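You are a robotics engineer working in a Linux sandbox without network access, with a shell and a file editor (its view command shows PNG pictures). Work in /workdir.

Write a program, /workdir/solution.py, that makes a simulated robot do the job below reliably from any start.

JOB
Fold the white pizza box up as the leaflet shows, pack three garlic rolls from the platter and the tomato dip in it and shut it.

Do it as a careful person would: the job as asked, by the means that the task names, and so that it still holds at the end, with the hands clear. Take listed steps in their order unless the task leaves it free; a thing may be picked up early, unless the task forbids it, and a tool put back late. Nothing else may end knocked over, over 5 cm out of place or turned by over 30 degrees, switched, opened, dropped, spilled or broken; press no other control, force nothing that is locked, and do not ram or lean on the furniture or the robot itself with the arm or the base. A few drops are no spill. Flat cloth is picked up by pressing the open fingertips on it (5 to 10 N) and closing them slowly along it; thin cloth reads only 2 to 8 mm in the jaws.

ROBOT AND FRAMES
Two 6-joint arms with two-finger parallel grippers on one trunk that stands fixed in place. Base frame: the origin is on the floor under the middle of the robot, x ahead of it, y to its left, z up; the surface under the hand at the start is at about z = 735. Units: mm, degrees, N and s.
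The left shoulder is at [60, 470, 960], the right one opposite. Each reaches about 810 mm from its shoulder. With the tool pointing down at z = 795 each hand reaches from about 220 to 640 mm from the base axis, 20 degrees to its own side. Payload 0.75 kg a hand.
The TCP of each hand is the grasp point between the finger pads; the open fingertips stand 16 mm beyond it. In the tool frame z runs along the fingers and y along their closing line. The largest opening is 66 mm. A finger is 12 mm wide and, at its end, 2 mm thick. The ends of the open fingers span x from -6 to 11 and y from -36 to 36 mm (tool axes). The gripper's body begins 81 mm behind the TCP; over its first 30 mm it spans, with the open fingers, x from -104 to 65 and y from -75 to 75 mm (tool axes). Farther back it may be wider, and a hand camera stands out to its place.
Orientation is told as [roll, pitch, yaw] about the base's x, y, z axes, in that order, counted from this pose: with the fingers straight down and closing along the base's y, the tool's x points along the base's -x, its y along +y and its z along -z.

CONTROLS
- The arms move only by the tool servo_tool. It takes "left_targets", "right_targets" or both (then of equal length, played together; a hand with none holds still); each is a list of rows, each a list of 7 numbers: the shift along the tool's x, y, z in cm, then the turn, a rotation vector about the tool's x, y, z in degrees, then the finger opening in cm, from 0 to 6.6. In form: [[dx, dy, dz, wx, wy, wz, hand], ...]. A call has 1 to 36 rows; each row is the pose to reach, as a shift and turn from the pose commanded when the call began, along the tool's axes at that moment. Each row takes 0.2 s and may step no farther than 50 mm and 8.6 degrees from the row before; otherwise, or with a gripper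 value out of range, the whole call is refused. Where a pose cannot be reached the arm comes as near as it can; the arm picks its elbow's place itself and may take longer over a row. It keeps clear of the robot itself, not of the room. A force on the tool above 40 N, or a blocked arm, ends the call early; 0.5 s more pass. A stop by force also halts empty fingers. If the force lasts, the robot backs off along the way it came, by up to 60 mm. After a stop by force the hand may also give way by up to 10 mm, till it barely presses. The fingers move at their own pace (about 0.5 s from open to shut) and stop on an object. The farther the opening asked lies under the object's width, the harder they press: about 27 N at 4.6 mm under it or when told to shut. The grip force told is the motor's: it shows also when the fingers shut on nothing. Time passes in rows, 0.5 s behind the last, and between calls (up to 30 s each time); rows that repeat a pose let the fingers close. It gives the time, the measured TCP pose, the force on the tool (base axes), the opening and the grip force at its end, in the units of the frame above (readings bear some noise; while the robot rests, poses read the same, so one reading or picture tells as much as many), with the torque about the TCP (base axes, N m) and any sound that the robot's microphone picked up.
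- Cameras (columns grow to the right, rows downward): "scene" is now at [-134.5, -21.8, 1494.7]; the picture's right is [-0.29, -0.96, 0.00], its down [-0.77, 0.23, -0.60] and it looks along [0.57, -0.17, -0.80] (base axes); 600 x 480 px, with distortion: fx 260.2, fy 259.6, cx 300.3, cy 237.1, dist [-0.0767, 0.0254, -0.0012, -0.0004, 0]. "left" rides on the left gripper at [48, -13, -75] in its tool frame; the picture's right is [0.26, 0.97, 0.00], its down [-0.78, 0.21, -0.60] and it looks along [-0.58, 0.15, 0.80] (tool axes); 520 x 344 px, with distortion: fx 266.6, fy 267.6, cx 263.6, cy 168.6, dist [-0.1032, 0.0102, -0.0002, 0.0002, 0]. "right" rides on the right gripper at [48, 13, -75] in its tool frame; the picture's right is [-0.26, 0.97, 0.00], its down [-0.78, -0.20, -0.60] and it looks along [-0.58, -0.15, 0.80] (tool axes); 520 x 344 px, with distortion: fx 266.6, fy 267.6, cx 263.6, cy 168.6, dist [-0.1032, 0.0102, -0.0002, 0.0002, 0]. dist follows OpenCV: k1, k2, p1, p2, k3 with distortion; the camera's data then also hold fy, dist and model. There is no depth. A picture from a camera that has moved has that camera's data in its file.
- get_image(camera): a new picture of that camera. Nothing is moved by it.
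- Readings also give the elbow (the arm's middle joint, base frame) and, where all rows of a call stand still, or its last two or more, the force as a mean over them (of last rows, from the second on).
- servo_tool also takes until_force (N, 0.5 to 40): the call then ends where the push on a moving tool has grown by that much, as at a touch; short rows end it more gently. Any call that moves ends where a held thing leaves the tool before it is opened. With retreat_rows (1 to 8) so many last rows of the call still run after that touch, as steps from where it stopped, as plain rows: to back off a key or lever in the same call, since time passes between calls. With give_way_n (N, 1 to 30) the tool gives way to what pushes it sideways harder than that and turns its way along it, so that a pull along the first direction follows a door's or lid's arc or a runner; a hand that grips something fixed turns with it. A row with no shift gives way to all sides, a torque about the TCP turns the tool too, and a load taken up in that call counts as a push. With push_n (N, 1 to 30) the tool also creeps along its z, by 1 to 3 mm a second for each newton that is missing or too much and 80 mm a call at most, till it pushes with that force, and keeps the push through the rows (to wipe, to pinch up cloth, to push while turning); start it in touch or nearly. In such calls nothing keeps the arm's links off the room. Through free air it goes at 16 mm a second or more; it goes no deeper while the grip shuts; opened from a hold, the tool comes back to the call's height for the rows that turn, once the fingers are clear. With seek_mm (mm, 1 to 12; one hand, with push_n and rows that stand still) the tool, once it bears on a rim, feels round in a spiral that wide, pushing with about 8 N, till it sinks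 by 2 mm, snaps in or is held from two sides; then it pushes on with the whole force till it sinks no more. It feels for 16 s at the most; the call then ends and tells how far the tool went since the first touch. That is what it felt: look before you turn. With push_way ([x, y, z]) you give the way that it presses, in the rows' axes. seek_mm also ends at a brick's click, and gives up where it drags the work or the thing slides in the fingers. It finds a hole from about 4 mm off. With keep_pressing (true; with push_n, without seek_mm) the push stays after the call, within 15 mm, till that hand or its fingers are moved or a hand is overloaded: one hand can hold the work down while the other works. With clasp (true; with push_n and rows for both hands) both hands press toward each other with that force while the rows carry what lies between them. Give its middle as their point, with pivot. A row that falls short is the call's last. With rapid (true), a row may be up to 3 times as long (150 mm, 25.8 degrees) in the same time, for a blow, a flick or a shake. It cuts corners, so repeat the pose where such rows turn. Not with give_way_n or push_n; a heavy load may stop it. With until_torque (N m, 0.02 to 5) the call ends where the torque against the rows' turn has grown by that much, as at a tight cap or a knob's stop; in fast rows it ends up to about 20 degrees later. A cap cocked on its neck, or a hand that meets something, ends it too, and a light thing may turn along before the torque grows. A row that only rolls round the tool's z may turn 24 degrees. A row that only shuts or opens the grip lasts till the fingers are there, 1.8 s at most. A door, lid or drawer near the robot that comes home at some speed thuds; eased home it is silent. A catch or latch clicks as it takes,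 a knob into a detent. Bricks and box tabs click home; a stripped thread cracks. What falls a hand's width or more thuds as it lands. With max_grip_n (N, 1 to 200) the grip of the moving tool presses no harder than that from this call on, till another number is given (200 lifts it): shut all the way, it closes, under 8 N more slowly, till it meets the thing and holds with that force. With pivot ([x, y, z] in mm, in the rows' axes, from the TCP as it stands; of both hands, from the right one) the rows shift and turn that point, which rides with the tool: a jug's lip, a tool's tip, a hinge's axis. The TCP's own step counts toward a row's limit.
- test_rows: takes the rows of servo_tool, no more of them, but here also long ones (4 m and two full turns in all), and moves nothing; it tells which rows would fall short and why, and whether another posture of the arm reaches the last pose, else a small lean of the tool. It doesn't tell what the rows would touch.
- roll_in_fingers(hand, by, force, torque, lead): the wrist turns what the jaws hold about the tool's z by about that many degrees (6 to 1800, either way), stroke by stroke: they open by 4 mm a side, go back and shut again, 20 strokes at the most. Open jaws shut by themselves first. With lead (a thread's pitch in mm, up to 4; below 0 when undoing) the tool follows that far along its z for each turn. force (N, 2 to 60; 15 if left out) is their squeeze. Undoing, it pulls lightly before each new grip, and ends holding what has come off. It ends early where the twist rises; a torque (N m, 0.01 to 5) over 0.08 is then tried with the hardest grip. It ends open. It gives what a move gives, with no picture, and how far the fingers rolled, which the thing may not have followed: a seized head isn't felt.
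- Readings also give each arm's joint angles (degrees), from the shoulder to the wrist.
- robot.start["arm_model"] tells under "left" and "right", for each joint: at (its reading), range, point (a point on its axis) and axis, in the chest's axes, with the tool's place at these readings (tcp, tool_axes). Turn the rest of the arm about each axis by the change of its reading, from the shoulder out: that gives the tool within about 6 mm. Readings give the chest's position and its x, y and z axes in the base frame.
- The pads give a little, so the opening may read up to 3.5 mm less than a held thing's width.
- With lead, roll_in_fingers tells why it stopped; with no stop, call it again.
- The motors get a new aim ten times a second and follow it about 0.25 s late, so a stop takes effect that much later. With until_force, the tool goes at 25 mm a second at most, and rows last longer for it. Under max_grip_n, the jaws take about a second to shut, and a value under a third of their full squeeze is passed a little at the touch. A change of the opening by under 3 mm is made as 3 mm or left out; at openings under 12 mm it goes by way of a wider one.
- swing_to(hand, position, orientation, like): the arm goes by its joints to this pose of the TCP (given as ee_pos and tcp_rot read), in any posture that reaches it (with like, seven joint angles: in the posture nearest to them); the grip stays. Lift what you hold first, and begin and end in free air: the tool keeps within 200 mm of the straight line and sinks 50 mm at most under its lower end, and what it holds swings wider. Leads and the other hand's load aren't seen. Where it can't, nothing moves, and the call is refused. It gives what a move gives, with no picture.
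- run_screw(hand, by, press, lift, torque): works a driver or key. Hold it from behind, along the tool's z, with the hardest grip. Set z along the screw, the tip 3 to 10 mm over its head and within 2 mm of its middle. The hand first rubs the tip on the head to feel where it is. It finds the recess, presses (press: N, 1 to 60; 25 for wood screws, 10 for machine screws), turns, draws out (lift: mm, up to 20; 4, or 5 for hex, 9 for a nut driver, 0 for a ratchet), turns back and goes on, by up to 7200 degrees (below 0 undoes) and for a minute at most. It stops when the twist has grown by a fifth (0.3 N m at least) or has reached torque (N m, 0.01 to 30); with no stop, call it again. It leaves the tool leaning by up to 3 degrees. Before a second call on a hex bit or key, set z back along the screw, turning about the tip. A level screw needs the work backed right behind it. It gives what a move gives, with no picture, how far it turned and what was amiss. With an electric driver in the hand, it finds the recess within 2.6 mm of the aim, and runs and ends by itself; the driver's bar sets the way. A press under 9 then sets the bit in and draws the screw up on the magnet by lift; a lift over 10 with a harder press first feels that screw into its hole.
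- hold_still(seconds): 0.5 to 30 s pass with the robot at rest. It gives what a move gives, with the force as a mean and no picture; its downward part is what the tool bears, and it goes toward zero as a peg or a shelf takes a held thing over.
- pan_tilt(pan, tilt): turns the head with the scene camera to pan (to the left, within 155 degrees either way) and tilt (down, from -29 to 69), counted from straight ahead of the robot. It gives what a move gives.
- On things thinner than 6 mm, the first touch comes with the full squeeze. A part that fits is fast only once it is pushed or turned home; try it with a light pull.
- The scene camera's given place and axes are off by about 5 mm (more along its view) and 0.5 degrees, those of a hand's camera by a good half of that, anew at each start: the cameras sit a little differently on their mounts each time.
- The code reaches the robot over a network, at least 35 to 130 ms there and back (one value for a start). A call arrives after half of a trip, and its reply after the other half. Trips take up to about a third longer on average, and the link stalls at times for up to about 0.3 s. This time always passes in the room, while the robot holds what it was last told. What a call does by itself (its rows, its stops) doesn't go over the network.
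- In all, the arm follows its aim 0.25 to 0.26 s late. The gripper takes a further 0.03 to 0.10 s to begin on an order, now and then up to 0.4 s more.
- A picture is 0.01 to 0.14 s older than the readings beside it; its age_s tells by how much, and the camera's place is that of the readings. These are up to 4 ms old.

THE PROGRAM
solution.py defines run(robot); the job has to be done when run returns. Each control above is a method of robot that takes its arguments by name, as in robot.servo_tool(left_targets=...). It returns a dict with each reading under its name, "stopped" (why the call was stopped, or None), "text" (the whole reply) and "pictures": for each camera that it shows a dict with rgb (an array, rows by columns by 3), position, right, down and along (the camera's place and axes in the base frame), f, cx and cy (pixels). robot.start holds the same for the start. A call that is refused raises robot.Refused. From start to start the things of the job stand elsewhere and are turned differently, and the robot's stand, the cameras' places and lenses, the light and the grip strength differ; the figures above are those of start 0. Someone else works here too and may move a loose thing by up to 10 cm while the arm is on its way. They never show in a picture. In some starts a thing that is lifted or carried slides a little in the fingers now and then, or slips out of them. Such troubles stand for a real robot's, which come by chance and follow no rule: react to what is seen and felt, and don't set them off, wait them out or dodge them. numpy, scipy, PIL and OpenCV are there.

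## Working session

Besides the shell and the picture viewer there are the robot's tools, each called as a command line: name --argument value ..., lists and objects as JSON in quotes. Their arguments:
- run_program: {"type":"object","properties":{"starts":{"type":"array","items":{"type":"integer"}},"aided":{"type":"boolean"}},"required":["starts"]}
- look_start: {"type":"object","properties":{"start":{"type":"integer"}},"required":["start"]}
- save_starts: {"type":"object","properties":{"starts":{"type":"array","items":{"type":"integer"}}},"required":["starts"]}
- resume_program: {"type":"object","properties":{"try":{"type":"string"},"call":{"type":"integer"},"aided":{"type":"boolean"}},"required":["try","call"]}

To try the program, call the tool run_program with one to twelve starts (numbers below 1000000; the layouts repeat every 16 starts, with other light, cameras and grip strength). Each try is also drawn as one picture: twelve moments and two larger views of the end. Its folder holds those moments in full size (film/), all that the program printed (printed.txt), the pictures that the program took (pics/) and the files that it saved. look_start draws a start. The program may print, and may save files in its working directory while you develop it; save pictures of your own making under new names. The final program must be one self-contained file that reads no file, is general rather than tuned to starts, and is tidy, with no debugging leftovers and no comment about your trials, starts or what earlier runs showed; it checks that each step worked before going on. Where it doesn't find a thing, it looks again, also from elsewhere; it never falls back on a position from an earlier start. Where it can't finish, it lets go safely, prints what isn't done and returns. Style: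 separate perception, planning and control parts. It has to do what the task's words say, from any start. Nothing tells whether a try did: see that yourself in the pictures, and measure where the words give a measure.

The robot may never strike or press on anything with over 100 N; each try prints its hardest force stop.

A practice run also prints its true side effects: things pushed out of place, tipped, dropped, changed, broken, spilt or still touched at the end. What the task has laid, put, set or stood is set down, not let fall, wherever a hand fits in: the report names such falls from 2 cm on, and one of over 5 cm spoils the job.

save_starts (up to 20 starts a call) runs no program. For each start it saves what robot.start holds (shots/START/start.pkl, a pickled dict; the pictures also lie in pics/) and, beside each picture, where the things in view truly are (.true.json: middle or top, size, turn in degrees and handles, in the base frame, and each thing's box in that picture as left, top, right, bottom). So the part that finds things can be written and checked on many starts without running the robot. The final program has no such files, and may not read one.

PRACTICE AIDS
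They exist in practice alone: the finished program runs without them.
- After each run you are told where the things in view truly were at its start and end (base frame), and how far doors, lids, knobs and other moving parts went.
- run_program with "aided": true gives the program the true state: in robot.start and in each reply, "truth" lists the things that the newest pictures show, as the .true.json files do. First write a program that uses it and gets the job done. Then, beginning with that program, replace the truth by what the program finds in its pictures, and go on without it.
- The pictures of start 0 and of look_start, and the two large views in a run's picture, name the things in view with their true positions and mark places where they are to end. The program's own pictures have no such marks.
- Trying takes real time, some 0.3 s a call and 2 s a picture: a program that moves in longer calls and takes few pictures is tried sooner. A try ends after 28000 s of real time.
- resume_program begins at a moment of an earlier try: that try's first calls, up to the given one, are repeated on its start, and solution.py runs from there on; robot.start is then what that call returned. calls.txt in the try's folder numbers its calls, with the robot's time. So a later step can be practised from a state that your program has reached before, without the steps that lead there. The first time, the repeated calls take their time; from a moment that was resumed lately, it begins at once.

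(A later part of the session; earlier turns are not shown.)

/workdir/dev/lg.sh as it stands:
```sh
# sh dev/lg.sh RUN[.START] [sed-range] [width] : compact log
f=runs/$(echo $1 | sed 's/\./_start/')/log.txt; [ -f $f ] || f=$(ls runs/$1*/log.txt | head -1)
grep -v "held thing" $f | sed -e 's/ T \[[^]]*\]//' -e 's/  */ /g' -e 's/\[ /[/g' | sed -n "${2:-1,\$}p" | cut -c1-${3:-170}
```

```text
truly, at the start (base frame, mm): white pizza box middle [423.0, 272.0, 736.0], turned -169.0 degrees; garlic roll middle [513.0, -250.0, 760.0], turned -149.0 degrees; white pizza box inside top [423.0, 270.0, 738.0], turned -169.0 degrees; garlic roll middle [434.0, -237.0, 760.0], turned 171.0 degrees; garlic roll middle [592.0, -263.0, 760.0], turned -109.0 degrees; tomato dip middle [671.0, -275.0, 760.0], turned -99.0 degrees; white pizza box right lid wing middle [367.0, 43.0, 736.0], turned to 0.0 degrees (shut 90.0, open 0.0); white pizza box right back ear middle [336.0, 146.0, 736.0], turned to 0.0 degrees (shut 90.0, open 0.0); white pizza box lid middle [462.0, 64.0, 736.0], turned to 0.0 degrees (shut 90.0, open 0.0); white pizza box back wall middle [443.0, 166.0, 736.0], turned to -0.0 degrees (shut 90.0, open 0.0); white pizza box lid flap middle [480.0, -32.0, 736.0], turned to 0.0 degrees (shut 90.0, open 0.0); white pizza box right side middle [316.0, 252.0, 736.0], turned to -0.0 degrees (shut 90.0, open 0.0); platter middle [552.0, -256.0, 741.0], turned -99.0 degrees; white pizza box left lid wing middle [558.0, 79.0, 736.0], turned to 0.0 degrees (shut 90.0, open 0.0); white pizza box left back ear middle [549.0, 186.0, 736.0], turned to 0.0 degrees (shut 90.0, open 0.0); white pizza box left side middle [529.0, 292.0, 736.0], turned to -0.0 degrees (shut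 90.0, open 0.0)
truly, at the end (base frame, mm): white pizza box middle [421.0, 190.0, 737.0], turned 178.0 degrees; garlic roll middle [513.0, -250.0, 760.0], turned -149.0 degrees; white pizza box inside top [421.0, 188.0, 738.0], turned 178.0 degrees; garlic roll middle [434.0, -237.0, 760.0], turned 171.0 degrees; garlic roll middle [592.0, -263.0, 760.0], turned -109.0 degrees; white pizza box inner wall middle [426.0, 312.0, 776.0], turned to 79.9 degrees (shut 90.0, open 0.0); white pizza box right front ear middle [372.0, 271.0, 763.0], turned to 87.6 degrees (shut 90.0, open 0.0); white pizza box wall top middle [426.0, 325.0, 753.0], turned to 30.6 degrees (shut 90.0, open 0.0); white pizza box front wall middle [425.0, 297.0, 743.0], turned to 15.1 degrees (shut 90.0, open 0.0); white pizza box left front ear middle [477.0, 267.0, 763.0], turned to 88.1 degrees (shut 90.0, open 0.0); white pizza box left back ear middle [470.0, 109.0, 763.0], turned to 89.1 degrees (shut 90.0, open 0.0); white pizza box right back ear middle [365.0, 110.0, 763.0], turned to 83.0 degrees (shut 90.0, open 0.0); white pizza box right side middle [339.0, 193.0, 763.0], turned to 89.8 degrees (shut 90.0, open 0.0); white pizza box left side middle [503.0, 186.0, 763.0], turned to 89.4 degrees (shut 90.0, open 0.0); white pizza box back wall middle [417.0, 81.0, 737.0], turned to 0.0 degrees (shut 90.0, open 0.0); white pizza box lid middle [412.0, -22.0, 737.0], turned to -0.0 degrees (shut 90.0, open 0.0)
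truly, parts that move: white pizza box right lid wing turns from 90 (shut) to 0 (open) degrees: 0 at the start, 0 to 0.8 on the way, 0.8 at the end; white pizza box right back ear turns from 90 (shut) to 0 (open) degrees: 0 at the start, -78.9 to 162.2 on the way, 83 at the end; white pizza box lid turns from 90 (shut) to 0 (open) degrees: 0 at the start, -0.2 to 1.7 on the way, -0 at the end; white pizza box back wall turns from 90 (shut) to 0 (open) degrees: -0 at the start, -1.5 to 7.2 on the way, 0 at the end; white pizza box lid flap turns from 90 (shut) to 0 (open) degrees: 0 at the start, 0 to 0.2 on the way, 0.2 at the end; white pizza box right side turns from 90 (shut) to 0 (open) degrees: -0 at the start, -0 to 161.5 on the way, 89.8 at the end; white pizza box left lid wing turns from 90 (shut) to 0 (open) degrees: 0 at the start, 0 to 0.1 on the way, 0.1 at the end; white pizza box left back ear turns from 90 (shut) to 0 (open) degrees: 0 at the start, -78.9 to 162.5 on the way, 89.1 at the end
424 741s FAILED fold the front wall and lock the inner wall: the tabs of the inner wall did not click in tip [-46 104 200] F [ 0  0 -3] T [-0.  -0.  -0.1] g 66/0 | (421,190,-2) F=15 T=31 I=80 Sf=89 Eff=88 Ebf=89 Sn=90 Efn=88 Ebn=83

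start 58: the program ran to its end; ended at 1036 s after 544 calls; force stops 0; side effects: none; picture: runs/047_start58/film.png
truly, at the start (base frame, mm): white pizza box middle [342.0, 153.0, 736.0], turned -148.0 degrees; garlic roll middle [376.0, -377.0, 760.0], turned -8.0 degrees; white pizza box inside top [343.0, 152.0, 738.0], turned -148.0 degrees; garlic roll middle [430.0, -437.0, 760.0], turned -48.0 degrees; garlic roll middle [323.0, -317.0, 760.0], turned 32.0 degrees; tomato dip middle [270.0, -258.0, 760.0], turned 42.0 degrees; white pizza box right back ear middle [307.0, 5.0, 736.0], turned to 0.0 degrees (shut 90.0, open 0.0); white pizza box right lid wing middle [372.0, -81.0, 736.0], turned to 0.0 degrees (shut 90.0, open 0.0); white pizza box right side middle [250.0, 96.0, 736.0], turned to -0.0 degrees (shut 90.0, open 0.0); white pizza box back wall middle [399.0, 61.0, 736.0], turned to -0.0 degrees (shut 90.0, open 0.0); white pizza box lid middle [453.0, -27.0, 736.0], turned to 0.0 degrees (shut 90.0, open 0.0); white pizza box lid flap middle [504.0, -111.0, 736.0], turned to 0.0 degrees (shut 90.0, open 0.0); platter middle [350.0, -347.0, 741.0], turned 42.0 degrees; white pizza box right front ear middle [194.0, 188.0, 736.0], turned to -0.0 degrees (shut 90.0, open 0.0); white pizza box left lid wing middle [538.0, 21.0, 736.0], turned to 0.0 degrees (shut 90.0, open 0.0); white pizza box left back ear middle [490.0, 118.0, 736.0], turned to 0.0 degrees (shut 90.0, open 0.0)
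truly, at the end (base frame, mm): white pizza box middle [381.0, 205.0, 736.0], turned -180.0 degrees; white pizza box wall top middle [381.0, 284.0, 789.0], turned to 94.6 degrees (shut 90.0, open 0.0); white pizza box right lid wing middle [308.0, 201.0, 769.0], turned to 100.0 degrees (shut 90.0, open 0.0); white pizza box right side middle [300.0, 205.0, 763.0], turned to 89.8 degrees (shut 90.0, open 0.0); white pizza box lid middle [381.0, 198.0, 789.0], turned to 92.7 degrees (shut 90.0, open 0.0); white pizza box lid flap middle [381.0, 276.0, 766.0], turned to 87.0 degrees (shut 90.0, open 0.0); white pizza box inner wall middle [381.0, 280.0, 763.0], turned to 84.6 degrees (shut 90.0, open 0.0); white pizza box front wall middle [381.0, 287.0, 763.0], turned to 89.5 degrees (shut 90.0, open 0.0); white pizza box back wall middle [381.0, 123.0, 763.0], turned to 87.7 degrees (shut 90.0, open 0.0); white pizza box left side middle [463.0, 206.0, 763.0], turned to 89.8 degrees (shut 90.0, open 0.0); platter middle [350.0, -347.0, 741.0], turned 42.0 degrees; small wash basket middle [645.0, 500.0, 785.0], turned -86.0 degrees; pizza box leaflet middle [709.0, 95.0, 868.0], turned -85.0 degrees; blue t-shirt middle [635.0, 522.0, 783.0], its own corners (two of the hem, then the upper outer ends) [[541.0, 507.0, 742.0], [645.0, 542.0, 741.0], [565.0, 386.0, 751.0], [562.0, 577.0, 740.0]], the middle of its top edge [749.0, 497.0, 743.0], 12% lying open
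truly, parts that move: white pizza box right back ear turns from 90 (shut) to 0 (open) degrees: 0 at the start, -78.9 to 162.5 on the way, 89.5 at the end; white pizza box right lid wing turns from 90 (shut) to 0 (open) degrees: 0 at the start, 0 to 172 on the way, 100 at the end; white pizza box right side turns from 90 (shut) to 0 (open) degrees: -0 at the start, -0 to 161.9 on the way, 89.8 at the end; white pizza box back wall turns from 90 (shut) to 0 (open) degrees: -0 at the start, -5.2 to 90.5 on the way, 87.7 at the end; white pizza box lid turns from 90 (shut) to 0 (open) degrees: 0 at the start, -1.6 to 92.8 on the way, 92.7 at the end; white pizza box lid flap turns from 90 (shut) to 0 (open) degrees: 0 at the start, 0 to 116.7 on the way, 87 at the end; white pizza box right front ear turns from 90 (shut) to 0 (open) degrees: -0 at the start, -78.9 to 162.4 on the way, 89.8 at the end; white pizza box left lid wing turns from 90 (shut) to 0 (open) degrees: 0 at the start, 0 to 172 on the way, 99.4 at the end
544 1034s DONE tip [-79  60 143] F [ 2 -2 -1] T [-0. -0.  0.] g 66/0 | (381,205,0) F=90 T=95 I=85 B=88 L=93 P=87 Sf=90 Eff=90 Ebf~90 Wf~99 Sn=90 Efn~90 Ebn=90 Wn=100

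start 79: the program ran to its end; ended at 1114 s after 596 calls; force stops 2, the hardest at 45 N; side effects: none; picture: runs/047_start79/film.png
truly, at the start (base frame, mm): white pizza box middle [356.0, 196.0, 736.0], turned -158.0 degrees; garlic roll middle [658.0, -260.0, 760.0], turned 1.0 degrees; white pizza box inside top [357.0, 194.0, 738.0], turned -158.0 degrees; garlic roll middle [498.0, -263.0, 760.0], turned 81.0 degrees; garlic roll middle [578.0, -262.0, 760.0], turned 41.0 degrees; tomato dip middle [418.0, -265.0, 760.0], turned 91.0 degrees; white pizza box back wall middle [396.0, 95.0, 736.0], turned to -0.0 degrees (shut 90.0, open 0.0); white pizza box right back ear middle [296.0, 56.0, 736.0], turned to 0.0 degrees (shut 90.0, open 0.0); white pizza box right side middle [256.0, 156.0, 736.0], turned to 0.0 degrees (shut 90.0, open 0.0); white pizza box lid middle [435.0, -1.0, 736.0], turned to 0.0 degrees (shut 90.0, open 0.0); white pizza box right lid wing middle [345.0, -40.0, 736.0], turned to 0.0 degrees (shut 90.0, open 0.0); white pizza box left back ear middle [496.0, 136.0, 736.0], turned to 0.0 degrees (shut 90.0, open 0.0); platter middle [538.0, -263.0, 741.0], turned 91.0 degrees; white pizza box left lid wing middle [526.0, 33.0, 736.0], turned to 0.0 degrees (shut 90.0, open 0.0); white pizza box left side middle [457.0, 236.0, 736.0], turned to -0.0 degrees (shut 90.0, open 0.0); white pizza box lid flap middle [471.0, -92.0, 736.0], turned to 0.0 degrees (shut 90.0, open 0.0)
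truly, at the end (base frame, mm): white pizza box middle [386.0, 203.0, 736.0], turned 179.0 degrees; white pizza box wall top middle [387.0, 282.0, 789.0], turned to 94.4 degrees (shut 90.0, open 0.0); white pizza box right lid wing middle [313.0, 200.0, 769.0], turned to 99.8 degrees (shut 90.0, open 0.0); white pizza box lid middle [386.0, 196.0, 789.0], turned to 92.7 degrees (shut 90.0, open 0.0); white pizza box right side middle [305.0, 204.0, 763.0], turned to 89.8 degrees (shut 90.0, open 0.0); white pizza box lid flap middle [387.0, 273.0, 767.0], turned to 87.1 degrees (shut 90.0, open 0.0); white pizza box inner wall middle [387.0, 278.0, 763.0], turned to 84.8 degrees (shut 90.0, open 0.0); white pizza box front wall middle [387.0, 285.0, 763.0], turned to 89.5 degrees (shut 90.0, open 0.0); white pizza box back wall middle [385.0, 121.0, 763.0], turned to 87.7 degrees (shut 90.0, open 0.0); white pizza box left side middle [468.0, 202.0, 763.0], turned to 89.7 degrees (shut 90.0, open 0.0); platter middle [538.0, -263.0, 741.0], turned 91.0 degrees
truly, parts that move: white pizza box back wall turns from 90 (shut) to 0 (open) degrees: -0 at the start, -1.7 to 90.5 on the way, 87.7 at the end; white pizza box right back ear turns from 90 (shut) to 0 (open) degrees: 0 at the start, -78.9 to 161.2 on the way, 89.5 at the end; white pizza box right side turns from 90 (shut) to 0 (open) degrees: 0 at the start, 0 to 162 on the way, 89.8 at the end; white pizza box lid turns from 90 (shut) to 0 (open) degrees: 0 at the start, -0.6 to 92.7 on the way, 92.7 at the end; white pizza box right lid wing turns from 90 (shut) to 0 (open) degrees: 0 at the start, 0 to 172 on the way, 99.8 at the end; white pizza box left back ear turns from 90 (shut) to 0 (open) degrees: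 0 at the start, -78.9 to 160.4 on the way, 89.5 at the end; white pizza box left lid wing turns from 90 (shut) to 0 (open) degrees: 0 at the start, 0 to 172 on the way, 98.2 at the end; white pizza box left side turns from 90 (shut) to 0 (open) degrees: -0 at the start, -0 to 161.5 on the way, 89.7 at the end
596 1112s DONE tip [-77  61 143] F [ 3 -2  0] T [-0.  0.  0.] g 66/0 | (386,203,-1) F=90 T=94 I=85 B=88 L=93 P=87 Sf=90 Eff=90 Ebf~90 Wf~98 Sn=90 Efn~90 Ebn=90 Wn=100
```

```bash
cd /workdir; sh dev/lg.sh 047.49 | sed -n '/^## 3/,$p' | cut -c1-170 | head -150
```

```text
## 3 fold the ears in n=138 t=243
140 252s hover inner fit 57 0.86 d(-6,3,1) | (415,188,11) Sf=89 Eff=-40 Ebf~-40 Sn=93 Efn=-40 Ebn=-37
143 256s down tip [-6 139 3] F [2 0 21] g 66/0 | (415,188,11) Sf=89 Eff=-40 Ebf=-40 Sn=93 Efn=-40 Ebn~-37
144 258s squeeze tip [-5 139 3] F [-2 4 29] g 63/7 | (414,189,11) Sf=89 Eff=-40 Ebf=-40 Sn=93 Efn=-40 Ebn~-37
146 262s lean 12 p27 tip [-5 139 3] F [-4 2 22] g 57/9 | (414,189,11) I=7 Sf=89 Eff=-40 Ebf=-40 Sn=93 Efn=-40 Ebn~-37
147 264s lean 24 p29 tip [-5 139 3] F [-3 3 23] g 51/0 | (414,189,11) Sf=89 Eff=-40 Ebf=-40 Sn=93 Efn=-40 Ebn~-37
150 268s set fit 63 0.93 d(-6,3,1) | (414,190,11) Sf=89 Eff=-40 Ebf=-40 Sn=93 Efn=-40 Ebn~-37
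153 274s down tip [-9 139 3] F [2 -1 25] g 66/0 | (414,190,11) Sf=89 Eff=-40 Ebf=-40 Sn=93 Efn=-40 Ebn~-37
154 275s squeeze tip [-9 139 3] F [3 3 29] g 64/6 | (414,191,11) Sf=89 Eff=-40 Ebf=-40 Sn=93 Efn=-40 Ebn~-37
156 279s lean 11 p28 tip [-10 139 3] F [2 2 25] g 57/10 | (414,191,11) I=7 Sf=89 Eff=-40 Ebf~-40 Sn=93 Efn=-40 Ebn=-37
157 281s lean 22 p29 tip [-10 139 3] F [0 1 26] g 56/9 | (414,191,11) I=13 Sf=89 Eff=-40 Ebf~-40 Sn=93 Efn=-40 Ebn=-37
158 283s lean 34 p28 tip [-10 139 4] F [-3 2 28] g 55/10 | (414,191,11) I=25 Sf=89 Eff=-40 Ebf~-40 Sn=93 Efn=-40 Ebn=-37
161 288s set fit 57 0.85 d(-6,3,-0) | (413,191,12) I=6 Sf=89 Eff=-40 Ebf=-40 Sn=93 Efn=-40 Ebn~-37
165 296s hold tip [-6 -263 6] F [0 2 22] g 40/0 | (413,191,12) I=6 Sf~89 Eff=-40 Ebf~-40 Sn~93 Efn=-40 Ebn~-37
167 298s inspect fit 197 0.91 d(-6,4,-0) | (413,191,12) I~6 Sf=89 Eff~-40 Ebf~-40 Sn=93 Efn=-40 Ebn=-37
170 307s fork tip [108 -110 33] F [-2 3 1] g 4/0 | (413,191,12) I~6 Sf=89 Eff=-40 Ebf=-40 Sn=93 Efn~-40 Ebn=-37
172 317s ear tip [67 -28 36] F [-2 3 2] g 5/3 | (413,191,12) I~6 Sf=84 Eff=-40 Ebf=163 Sn=93 Efn~-40 Ebn~-37
176 324s square tip [33 -77 44] F [-1 2 10] g 2/33 | (413,191,12 z2 t1) I~6 Sf=86 Eff=-40 Ebf=87 Sn=93 Efn~-40 Ebn=-37
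179 328s inspect fit 177 0.89 d(-5,3,1) | (413,191,11) I~6 Sf=86 Eff~-40 Ebf=87 Sn=93 Efn=-40 Ebn=-37
182 338s fork tip [-118 -111 29] F [0 0 0] g 4/2 | (413,191,11) I~6 Sf=86 Eff~-40 Ebf=87 Sn=90 Efn=-40 Ebn=-44
183 346s ear tip [-77 -29 35] F [3 -5 -3] g 5/5 | (413,191,12 z2 t0) I~6 Sf=86 Eff~-40 Ebf=87 Sn=80 Efn=-40 Ebn=162
187 353s square tip [-35 -77 38] F [-5 8 7] g 2/33 | (413,191,12 z3 t2) I~6 Sf=86 Eff~-40 Ebf=87 Sn=90 Efn=-40 Ebn=88
190 357s inspect fit 212 0.89 d(-5,3,-0) | (413,191,12) I~6 Sf=86 Eff~-40 Ebf=87 Sn=90 Efn=-40 Ebn=88
193 368s fork tip [-122 118 29] F [2 1 2] g 5/4 | (413,191,12) I=6 Sf~86 Eff~-40 Ebf~87 Sn=90 Efn=-46 Ebn~88
196 378s ear tip [-74 38 36] F [2 0 0] g 5/6 | (414,191,11 z2 t1) I~6 Sf=86 Eff~-40 Ebf~87 Sn=83 Efn=160 Ebn=88
200 386s square tip [-37 81 35] F [-7 9 14] g 2/33 | (414,191,11) I=6 Sf~86 Eff=-40 Ebf~87 Sn=92 Efn=91 Ebn~88
203 389s inspect fit 147 0.86 d(-6,3,1) | (414,191,11) I~6 Sf=86 Eff~-40 Ebf~87 Sn=92 Efn=88 Ebn=88
206 400s fork tip [106 118 29] F [3 -2 -1] g 4/0 | (414,191,11) I=6 Sf=86 Eff=-40 Ebf~87 Sn~92 Efn=87 Ebn~88
207 408s ear tip [67 40 34] F [-4 4 2] g 5/6 | (414,191,11) I~6 Sf=81 Eff=161 Ebf=87 Sn~92 Efn=87 Ebn~88
211 415s square tip [31 81 40] F [-2 2 10] g 2/33 | (414,191,11) I=6 Sf=87 Eff=92 Ebf~87 Sn~92 Efn=87 Ebn~88
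214 419s inspect fit 133 0.93 d(-6,3,1) | (414,191,11) I~6 Sf~87 Eff=88 Ebf~87 Sn=92 Efn=87 Ebn=88
## 4 fold the front wall and lock the inner wall n=215 t=423
217 425s inspect fit 126 0.88 d(-5,3,1) | (414,191,11) I=6 Sf~87 Eff=88 Sn=92 Efn=87
220 432s hold tip [1 -53 8] F [11 10 25] g 0/26 | (414,190,11 z11 t7) I=6 Sf=87 Eff~88 Sn=92 Efn=87
224 438s scoop fit 40 0.28 REJECTED d(-5,4,1) !B=0 | (414,190,11 z11 t8) I=6 Sf=87 Eff=88 Sn=92 Efn=87
225 440s scoop tip [-8 160 47] F [2 1 -2] g 66/0 | (414,190,11 z11 t8) I=6 Sf=87 Eff=88 Sn=92 Efn=87
226 441s scoop tip [-7 148 65] F [2 1 -2] g 66/0 | (414,190,11 z11 t8) F=4 T=2 I=9 Sf=87 Eff=88 Sn=92 Efn=87
227 443s scoop tip [-6 136 78] F [-1 3 -3] g 66/1 | (414,189,11 z12 t8) F=12 T=4 I=11 Sf=87 Eff=88 Sn=92 Efn=87
228 444s scoop tip [-2 121 92] F [-1 4 -3] g 66/1 | (414,189,11 z12 t8) F=28 T=5 I=12 Sf=87 Eff=88 Sn=92 Efn=88
229 445s scoop tip [-1 100 101] F [0 4 -2] g 66/0 | (414,189,11 z11 t8) F=48 T=4 I=10 Sf=87 Eff=88 Sn=92 Efn=88
230 447s scoop tip [1 76 107] F [0 3 -2] g 66/1 | (413,189,11 z11 t8) F=71 T=3 I=10 Sf=87 Eff=88 Sn=92 Efn=89
231 448s scoop tip [2 54 104] F [-1 3 1] g 66/0 | (413,189,11 z11 t8) F=89 T=3 I=9 Sf=87 Eff=90 Sn=92 Efn=90
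232 450s scoop tip [5 54 96] F [-2 9 5] g 66/0 | (415,188,10 z8 t5) F=91 T=4 I=9 Sf=87 Eff=91 Sn=92 Efn=90
233 451s scoop tip [5 57 86] F [-1 11 5] g 66/0 | (418,183,8 z3 t2) F=91 T=5 I=9 Sf=87 Eff=91 Sn=92 Efn=90
238 458s inspect fit 20 0.14 REJECTED d(-10,15,6) !T=47 | (419,179,6) F=49 I=9 Sf=87 Eff=88 Sn=92 Efn=90
240 464s inspect fit 100 0.61 d(-7,27,1) | (419,178,6) F=49 I=9 Sf=87 Eff=88 Sn=92 Efn=90
243 477s roll tip [-6 157 68] F [-2 0 1] g 57/0 | (419,178,6) F=49 I=9 Sf=87 Eff=88 Sn=92 Efn=90
244 479s roll tip [-7 129 64] F [-2 1 1] g 57/0 | (419,178,6) F=49 I=9 Sf=87 Eff=88 Sn=92 Efn=90
245 480s roll tip [-6 112 57] F [-1 1 1] g 57/0 | (419,178,6) F=49 I=9 Sf=87 Eff=88 Sn=92 Efn=90
246 482s roll tip [-2 96 53] F [-1 1 -1] g 50/0 | (419,178,6) F=54 I=9 Sf=87 Eff=88 Sn=92 Efn=90
247 483s roll tip [-4 90 46] F [-2 2 1] g 50/0 | (419,178,6) F=58 I=9 Sf=87 Eff=88 Sn=92 Efn=90
248 484s roll tip [-3 89 38] F [-3 2 1] g 50/0 | (419,178,6) F=63 I=9 Sf=87 Eff=88 Sn=92 Efn=90
249 485s roll tip [-2 90 31] F [-3 2 1] g 46/0 | (419,178,6) F=64 T=2 I=9 Sf=87 Eff=88 Sn=92 Efn=90
250 487s roll tip [-3 92 23] F [0 1 2] g 43/0 | (419,178,6) F=64 T=2 I=9 Sf=87 Eff=88 Sn=92 Efn=90
251 488s roll tip [-3 95 17] F [0 0 2] g 37/0 | (419,178,6) F=64 T=2 I=9 Sf=87 Eff=88 Sn=92 Efn=90
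252 488s roll tip [-2 98 15] F [-2 2 7] g 34/1 | (419,178,6) F=58 T=6 I=15 Sf=87 Eff=88 Sn=92 Efn=90
253 490s roll tip [-3 101 12] F [-7 7 11] g 31/5 | (419,178,6) F=54 T=10 I=20 Sf=87 Eff=88 Sn=92 Efn=90
254 491s shut tip [-2 103 13] F [-8 7 10] g 27/4 | (419,178,6) F=56 T=10 I=20 Sf=87 Eff=88 Sn=92 Efn=90
255 493s shut tip [-1 102 15] F [-4 2 13] g 20/9 | (419,178,6) F=60 T=9 I=16 Sf=87 Eff=88 Sn=92 Efn=90
256 494s shut tip [0 98 19] F [-1 -2 11] g 12/12 | (419,178,6) F=69 T=6 I=10 Sf=87 Eff=88 Sn=92 Efn=90
257 495s shut tip [0 90 23] F [0 -8 8] g 3/28 | (419,178,6) F=82 I=2 Sf=87 Eff=89 Sn=92 Efn=90
258 497s shut tip [0 90 23] F [0 -8 7] g 3/28 | (419,178,6) F=82 I=2 Sf=87 Eff=89 Sn=92 Efn=90
259 498s sink tip [0 94 22] F [-1 -4 4] g 7/6 | (419,178,6) F=75 T=3 I=7 Sf=87 Eff=88 Sn=92 Efn=90
260 500s sink tip [0 95 21] F [0 -5 9] g 8/6 | (419,178,6) F=74 T=3 I=7 Sf=87 Eff=88 Sn=92 Efn=90
261 502s sink tip [0 96 20] F [2 -4 14] g 10/6 | (419,178,6) F=72 T=4 I=8 Sf=87 Eff=88 Sn=92 Efn=90
262 503s sink tip [0 98 19] F [1 -4 17] g 12/6 | (419,178,6) F=69 T=6 I=11 Sf=87 Eff=88 Sn=92 Efn=90
273 520s hold tip [-17 105 26] F [1 0 1] g 0/25 | (420,178,5) F=21 I=6 Sf=87 Eff=88 Sn=92 Efn=90
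276 524s inspect fit 23 0.72 REJECTED d(-8,27,2) !F=52 !T=52 !I=58 | (420,178,5) F=33 T=-2 I=6 Sf=87 Eff=88 Sn=92 Efn=90
278 529s inspect fit 57 0.70 d(-4,2,1) !F=85 !I=89 | (420,178,5) F=33 T~-2 I=6 Sf=87 Eff=88 Sn=92 Efn=90
280 542s shut tip [-3 72 9] F [1 -1 0] g 27/0 | (420,178,5) F=33 T=-2 I=6 Sf=87 Eff=88 Sn=92 Efn=90
281 543s shut tip [-1 76 8] F [2 -2 -1] g 19/0 | (420,178,5) F=33 T=-2 I=6 Sf=87 Eff=88 Sn=92 Efn=90
282 544s shut tip [-1 78 9] F [2 -3 -1] g 10/0 | (420,178,5) F=33 T=-2 I=6 Sf=87 Eff=88 Sn=92 Efn=90
283 546s shut tip [-2 81 9] F [2 -2 -2] g 0/26 | (420,178,5) F=33 T=-2 I=6 Sf=87 Eff=88 Sn=92 Efn=90
284 547s shut tip [-2 81 9] F [2 -1 -2] g 0/26 | (420,178,5) F=33 T=-2 I=6 Sf=87 Eff=88 Sn=92 Efn=90
285 549s sink tip [-2 81 9] F [0 -2 -2] g 0/26 | (420,178,5) F=33 T=-2 I=6 Sf=87 Eff=88 Sn=92 Efn=90
286 550s sink tip [-3 83 9] F [2 -2 -1] g 0/26 | (420,178,5) F=33 T=-2 I=6 Sf=87 Eff=88 Sn=92 Efn=90
287 552s sink tip [-5 85 7] F [0 0 0] g 0/26 | (420,178,5) F=33 T=-2 I=6 Sf=87 Eff=88 Sn=92 Efn=90
288 554s sink tip [-7 86 6] F [1 0 0] g 0/25 | (420,178,5) F=33 T=-2 I=6 Sf=87 Eff=88 Sn=92 Efn=90
299 570s hold tip [-10 87 22] F [2 2 2] g 0/23 | (420,178,5) F=6 I=8 Sf=87 Eff=88 Sn=92 Efn=90
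302 574s inspect fit 71 0.71 d(-5,-1,0) !F=89 !T=91 !I=89 | (420,178,5) F=19 I=9 Sf=87 Eff=88 Sn=92 Efn=88
304 583s shut tip [0 69 12] F [1 0 0] g 27/0 | (420,178,5) F=19 I=9 Sf=87 Eff=88 Sn=92 Efn=88
305 584s shut tip [0 71 11] F [2 -1 -1] g 19/0 | (420,178,5) F=19 I=9 Sf=87 Eff=88 Sn=92 Efn=88
306 586s shut tip [0 73 11] F [3 -2 -3] g 10/0 | (420,178,5) F=19 I=9 Sf=87 Eff=88 Sn=92 Efn=88
307 587s shut tip [0 76 11] F [1 -2 -2] g 0/22 | (420,178,5) F=19 I=9 Sf=87 Eff=88 Sn=92 Efn=88
308 588s shut tip [0 76 11] F [2 -2 -2] g 0/23 | (420,178,5) F=19 I=9 Sf=87 Eff=88 Sn=92 Efn=88
309 590s sink tip [0 77 12] F [3 -1 -1] g 0/24 | (420,178,5) F=19 I=9 Sf=87 Eff=88 Sn=92 Efn=88
310 592s sink tip [-2 78 9] F [1 -1 -2] g 0/23 | (420,178,5) F=19 I=9 Sf=87 Eff=88 Sn=92 Efn=88
311 594s sink tip [-4 80 9] F [1 0 1] g 0/23 | (420,178,5) F=19 I=9 Sf=87 Eff=88 Sn=92 Efn=88
312 595s sink tip [-4 81 8] F [0 0 0] g 0/23 | (420,178,5) F=19 I=9 Sf=87 Eff=88 Sn=92 Efn=88
323 611s hold tip [-15 80 17] F [2 0 2] g 0/26 | (420,178,5) T=-3 I=3 Sf=87 Eff=88 Sn=92 Efn=88
326 616s inspect fit 85 0.69 d(-5,-1,0) !F=89 !T=94 !I=92 | (420,178,5) F=14 T=-2 I=5 Sf=87 Eff=88 Sn=92 Efn=88
328 624s shut tip [-4 70 7] F [0 0 0] g 27/0 | (420,178,5) F=14 T=-2 I=5 Sf=87 Eff=88 Sn=92 Efn=88
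329 626s shut tip [-4 73 6] F [2 -2 -1] g 19/0 | (420,178,5) F=14 T=-2 I=5 Sf=87 Eff=88 Sn=92 Efn=88
330 627s shut tip [-4 75 7] F [2 -1 -2] g 10/0 | (420,178,5) F=14 T=-2 I=5 Sf=87 Eff=88 Sn=92 Efn=88
331 629s shut tip [-3 77 7] F [1 -2 -1] g 0/25 | (420,178,5) F=14 T=-2 I=5 Sf=87 Eff=88 Sn=92 Efn=88
332 630s shut tip [-4 79 7] F [2 -2 -2] g 0/26 | (420,178,5) F=14 T=-2 I=5 Sf=87 Eff=88 Sn=92 Efn=88
333 632s sink tip [-4 79 7] F [2 -3 -1] g 0/26 | (420,178,5) F=14 T=-2 I=5 Sf=87 Eff=88 Sn=92 Efn=88
334 633s sink tip [-6 80 5] F [1 -1 -2] g 0/26 | (420,178,5) F=14 T=-2 I=5 Sf=87 Eff=88 Sn=92 Efn=88
335 635s sink tip [-8 82 4] F [1 -1 -1] g 0/26 | (420,178,5) F=14 T=-2 I=5 Sf=87 Eff=88 Sn=92 Efn=88
336 636s sink tip [-11 84 3] F [0 0 1] g 0/26 | (420,178,5) F=14 T=-2 I=5 Sf=87 Eff=88 Sn=92 Efn=88
347 652s hold tip [-17 77 21] F [1 -1 1] g 0/26 | (420,178,5) T=-2 I=4 Sf=87 Eff=88 Sn=92 Efn=87
350 657s inspect fit 75 0.64 d(-5,0,0) !F=90 !T=94 | (420,178,5) F=13 T=-2 I~5 Sf=87 Eff=88 Sn=92 Efn=87
352 666s shut tip [-1 69 7] F [0 0 1] g 27/0 | (420,178,5) F=13 T=-2 I=5 Sf=87 Eff=88 Sn=92 Efn=87
353 667s shut tip [0 71 7] F [1 -2 0] g 19/0 | (420,178,5) F=13 T=-2 I=5 Sf=87 Eff=88 Sn=92 Efn=87
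354 668s shut tip [1 74 9] F [1 -2 -2] g 10/0 | (420,178,5) F=13 T=-2 I=5 Sf=86 Eff=88 Sn=92 Efn=87
355 670s shut tip [1 77 9] F [2 -2 -2] g 0/26 | (420,178,5) F=13 T=-2 I=5 Sf=86 Eff=92 Sn=92 Efn=87
356 671s shut tip [1 78 9] F [2 -1 -2] g 0/26 | (420,178,5) F=13 T=-2 I=5 Sf=86 Eff=91 Sn=92 Efn=87
357 673s sink tip [1 78 9] F [2 -3 -2] g 0/26 | (420,178,5) F=13 T=-2 I=5 Sf=86 Eff=90 Sn=92 Efn=87
358 674s sink tip [-2 80 6] F [2 -2 -2] g 0/26 | (420,178,5) F=13 T=-2 I=5 Sf=86 Eff=88 Sn=92 Efn=87
359 676s sink tip [-4 82 6] F [0 -1 0] g 0/26 | (420,178,5) F=13 T=-2 I=5 Sf=86 Eff=88 Sn=92 Efn=87
360 678s sink tip [-5 83 5] F [0 0 0] g 0/26 | (420,178,5) F=13 T=-2 I=5 Sf=86 Eff=88 Sn=92 Efn=87
371 694s hold tip [-12 78 18] F [1 0 2] g 0/26 | (420,178,5) T=-3 I=4 Sf=86 Eff=88 Sn=92 Efn=87
374 698s inspect fit 90 0.72 d(-4,-0,0) !F=89 !T=94 | (420,178,5) F=12 T=-2 I~5 Sf=86 Eff=88 Sn=92 Efn=87
378 708s FAILED fold the front wall and lock the inner wall: the tabs of the inner wall did not click in tip [-50 104 201] F [0 0 -1] g 66/0 | (419,172,5) F=14 I=5 Sf=86 
```

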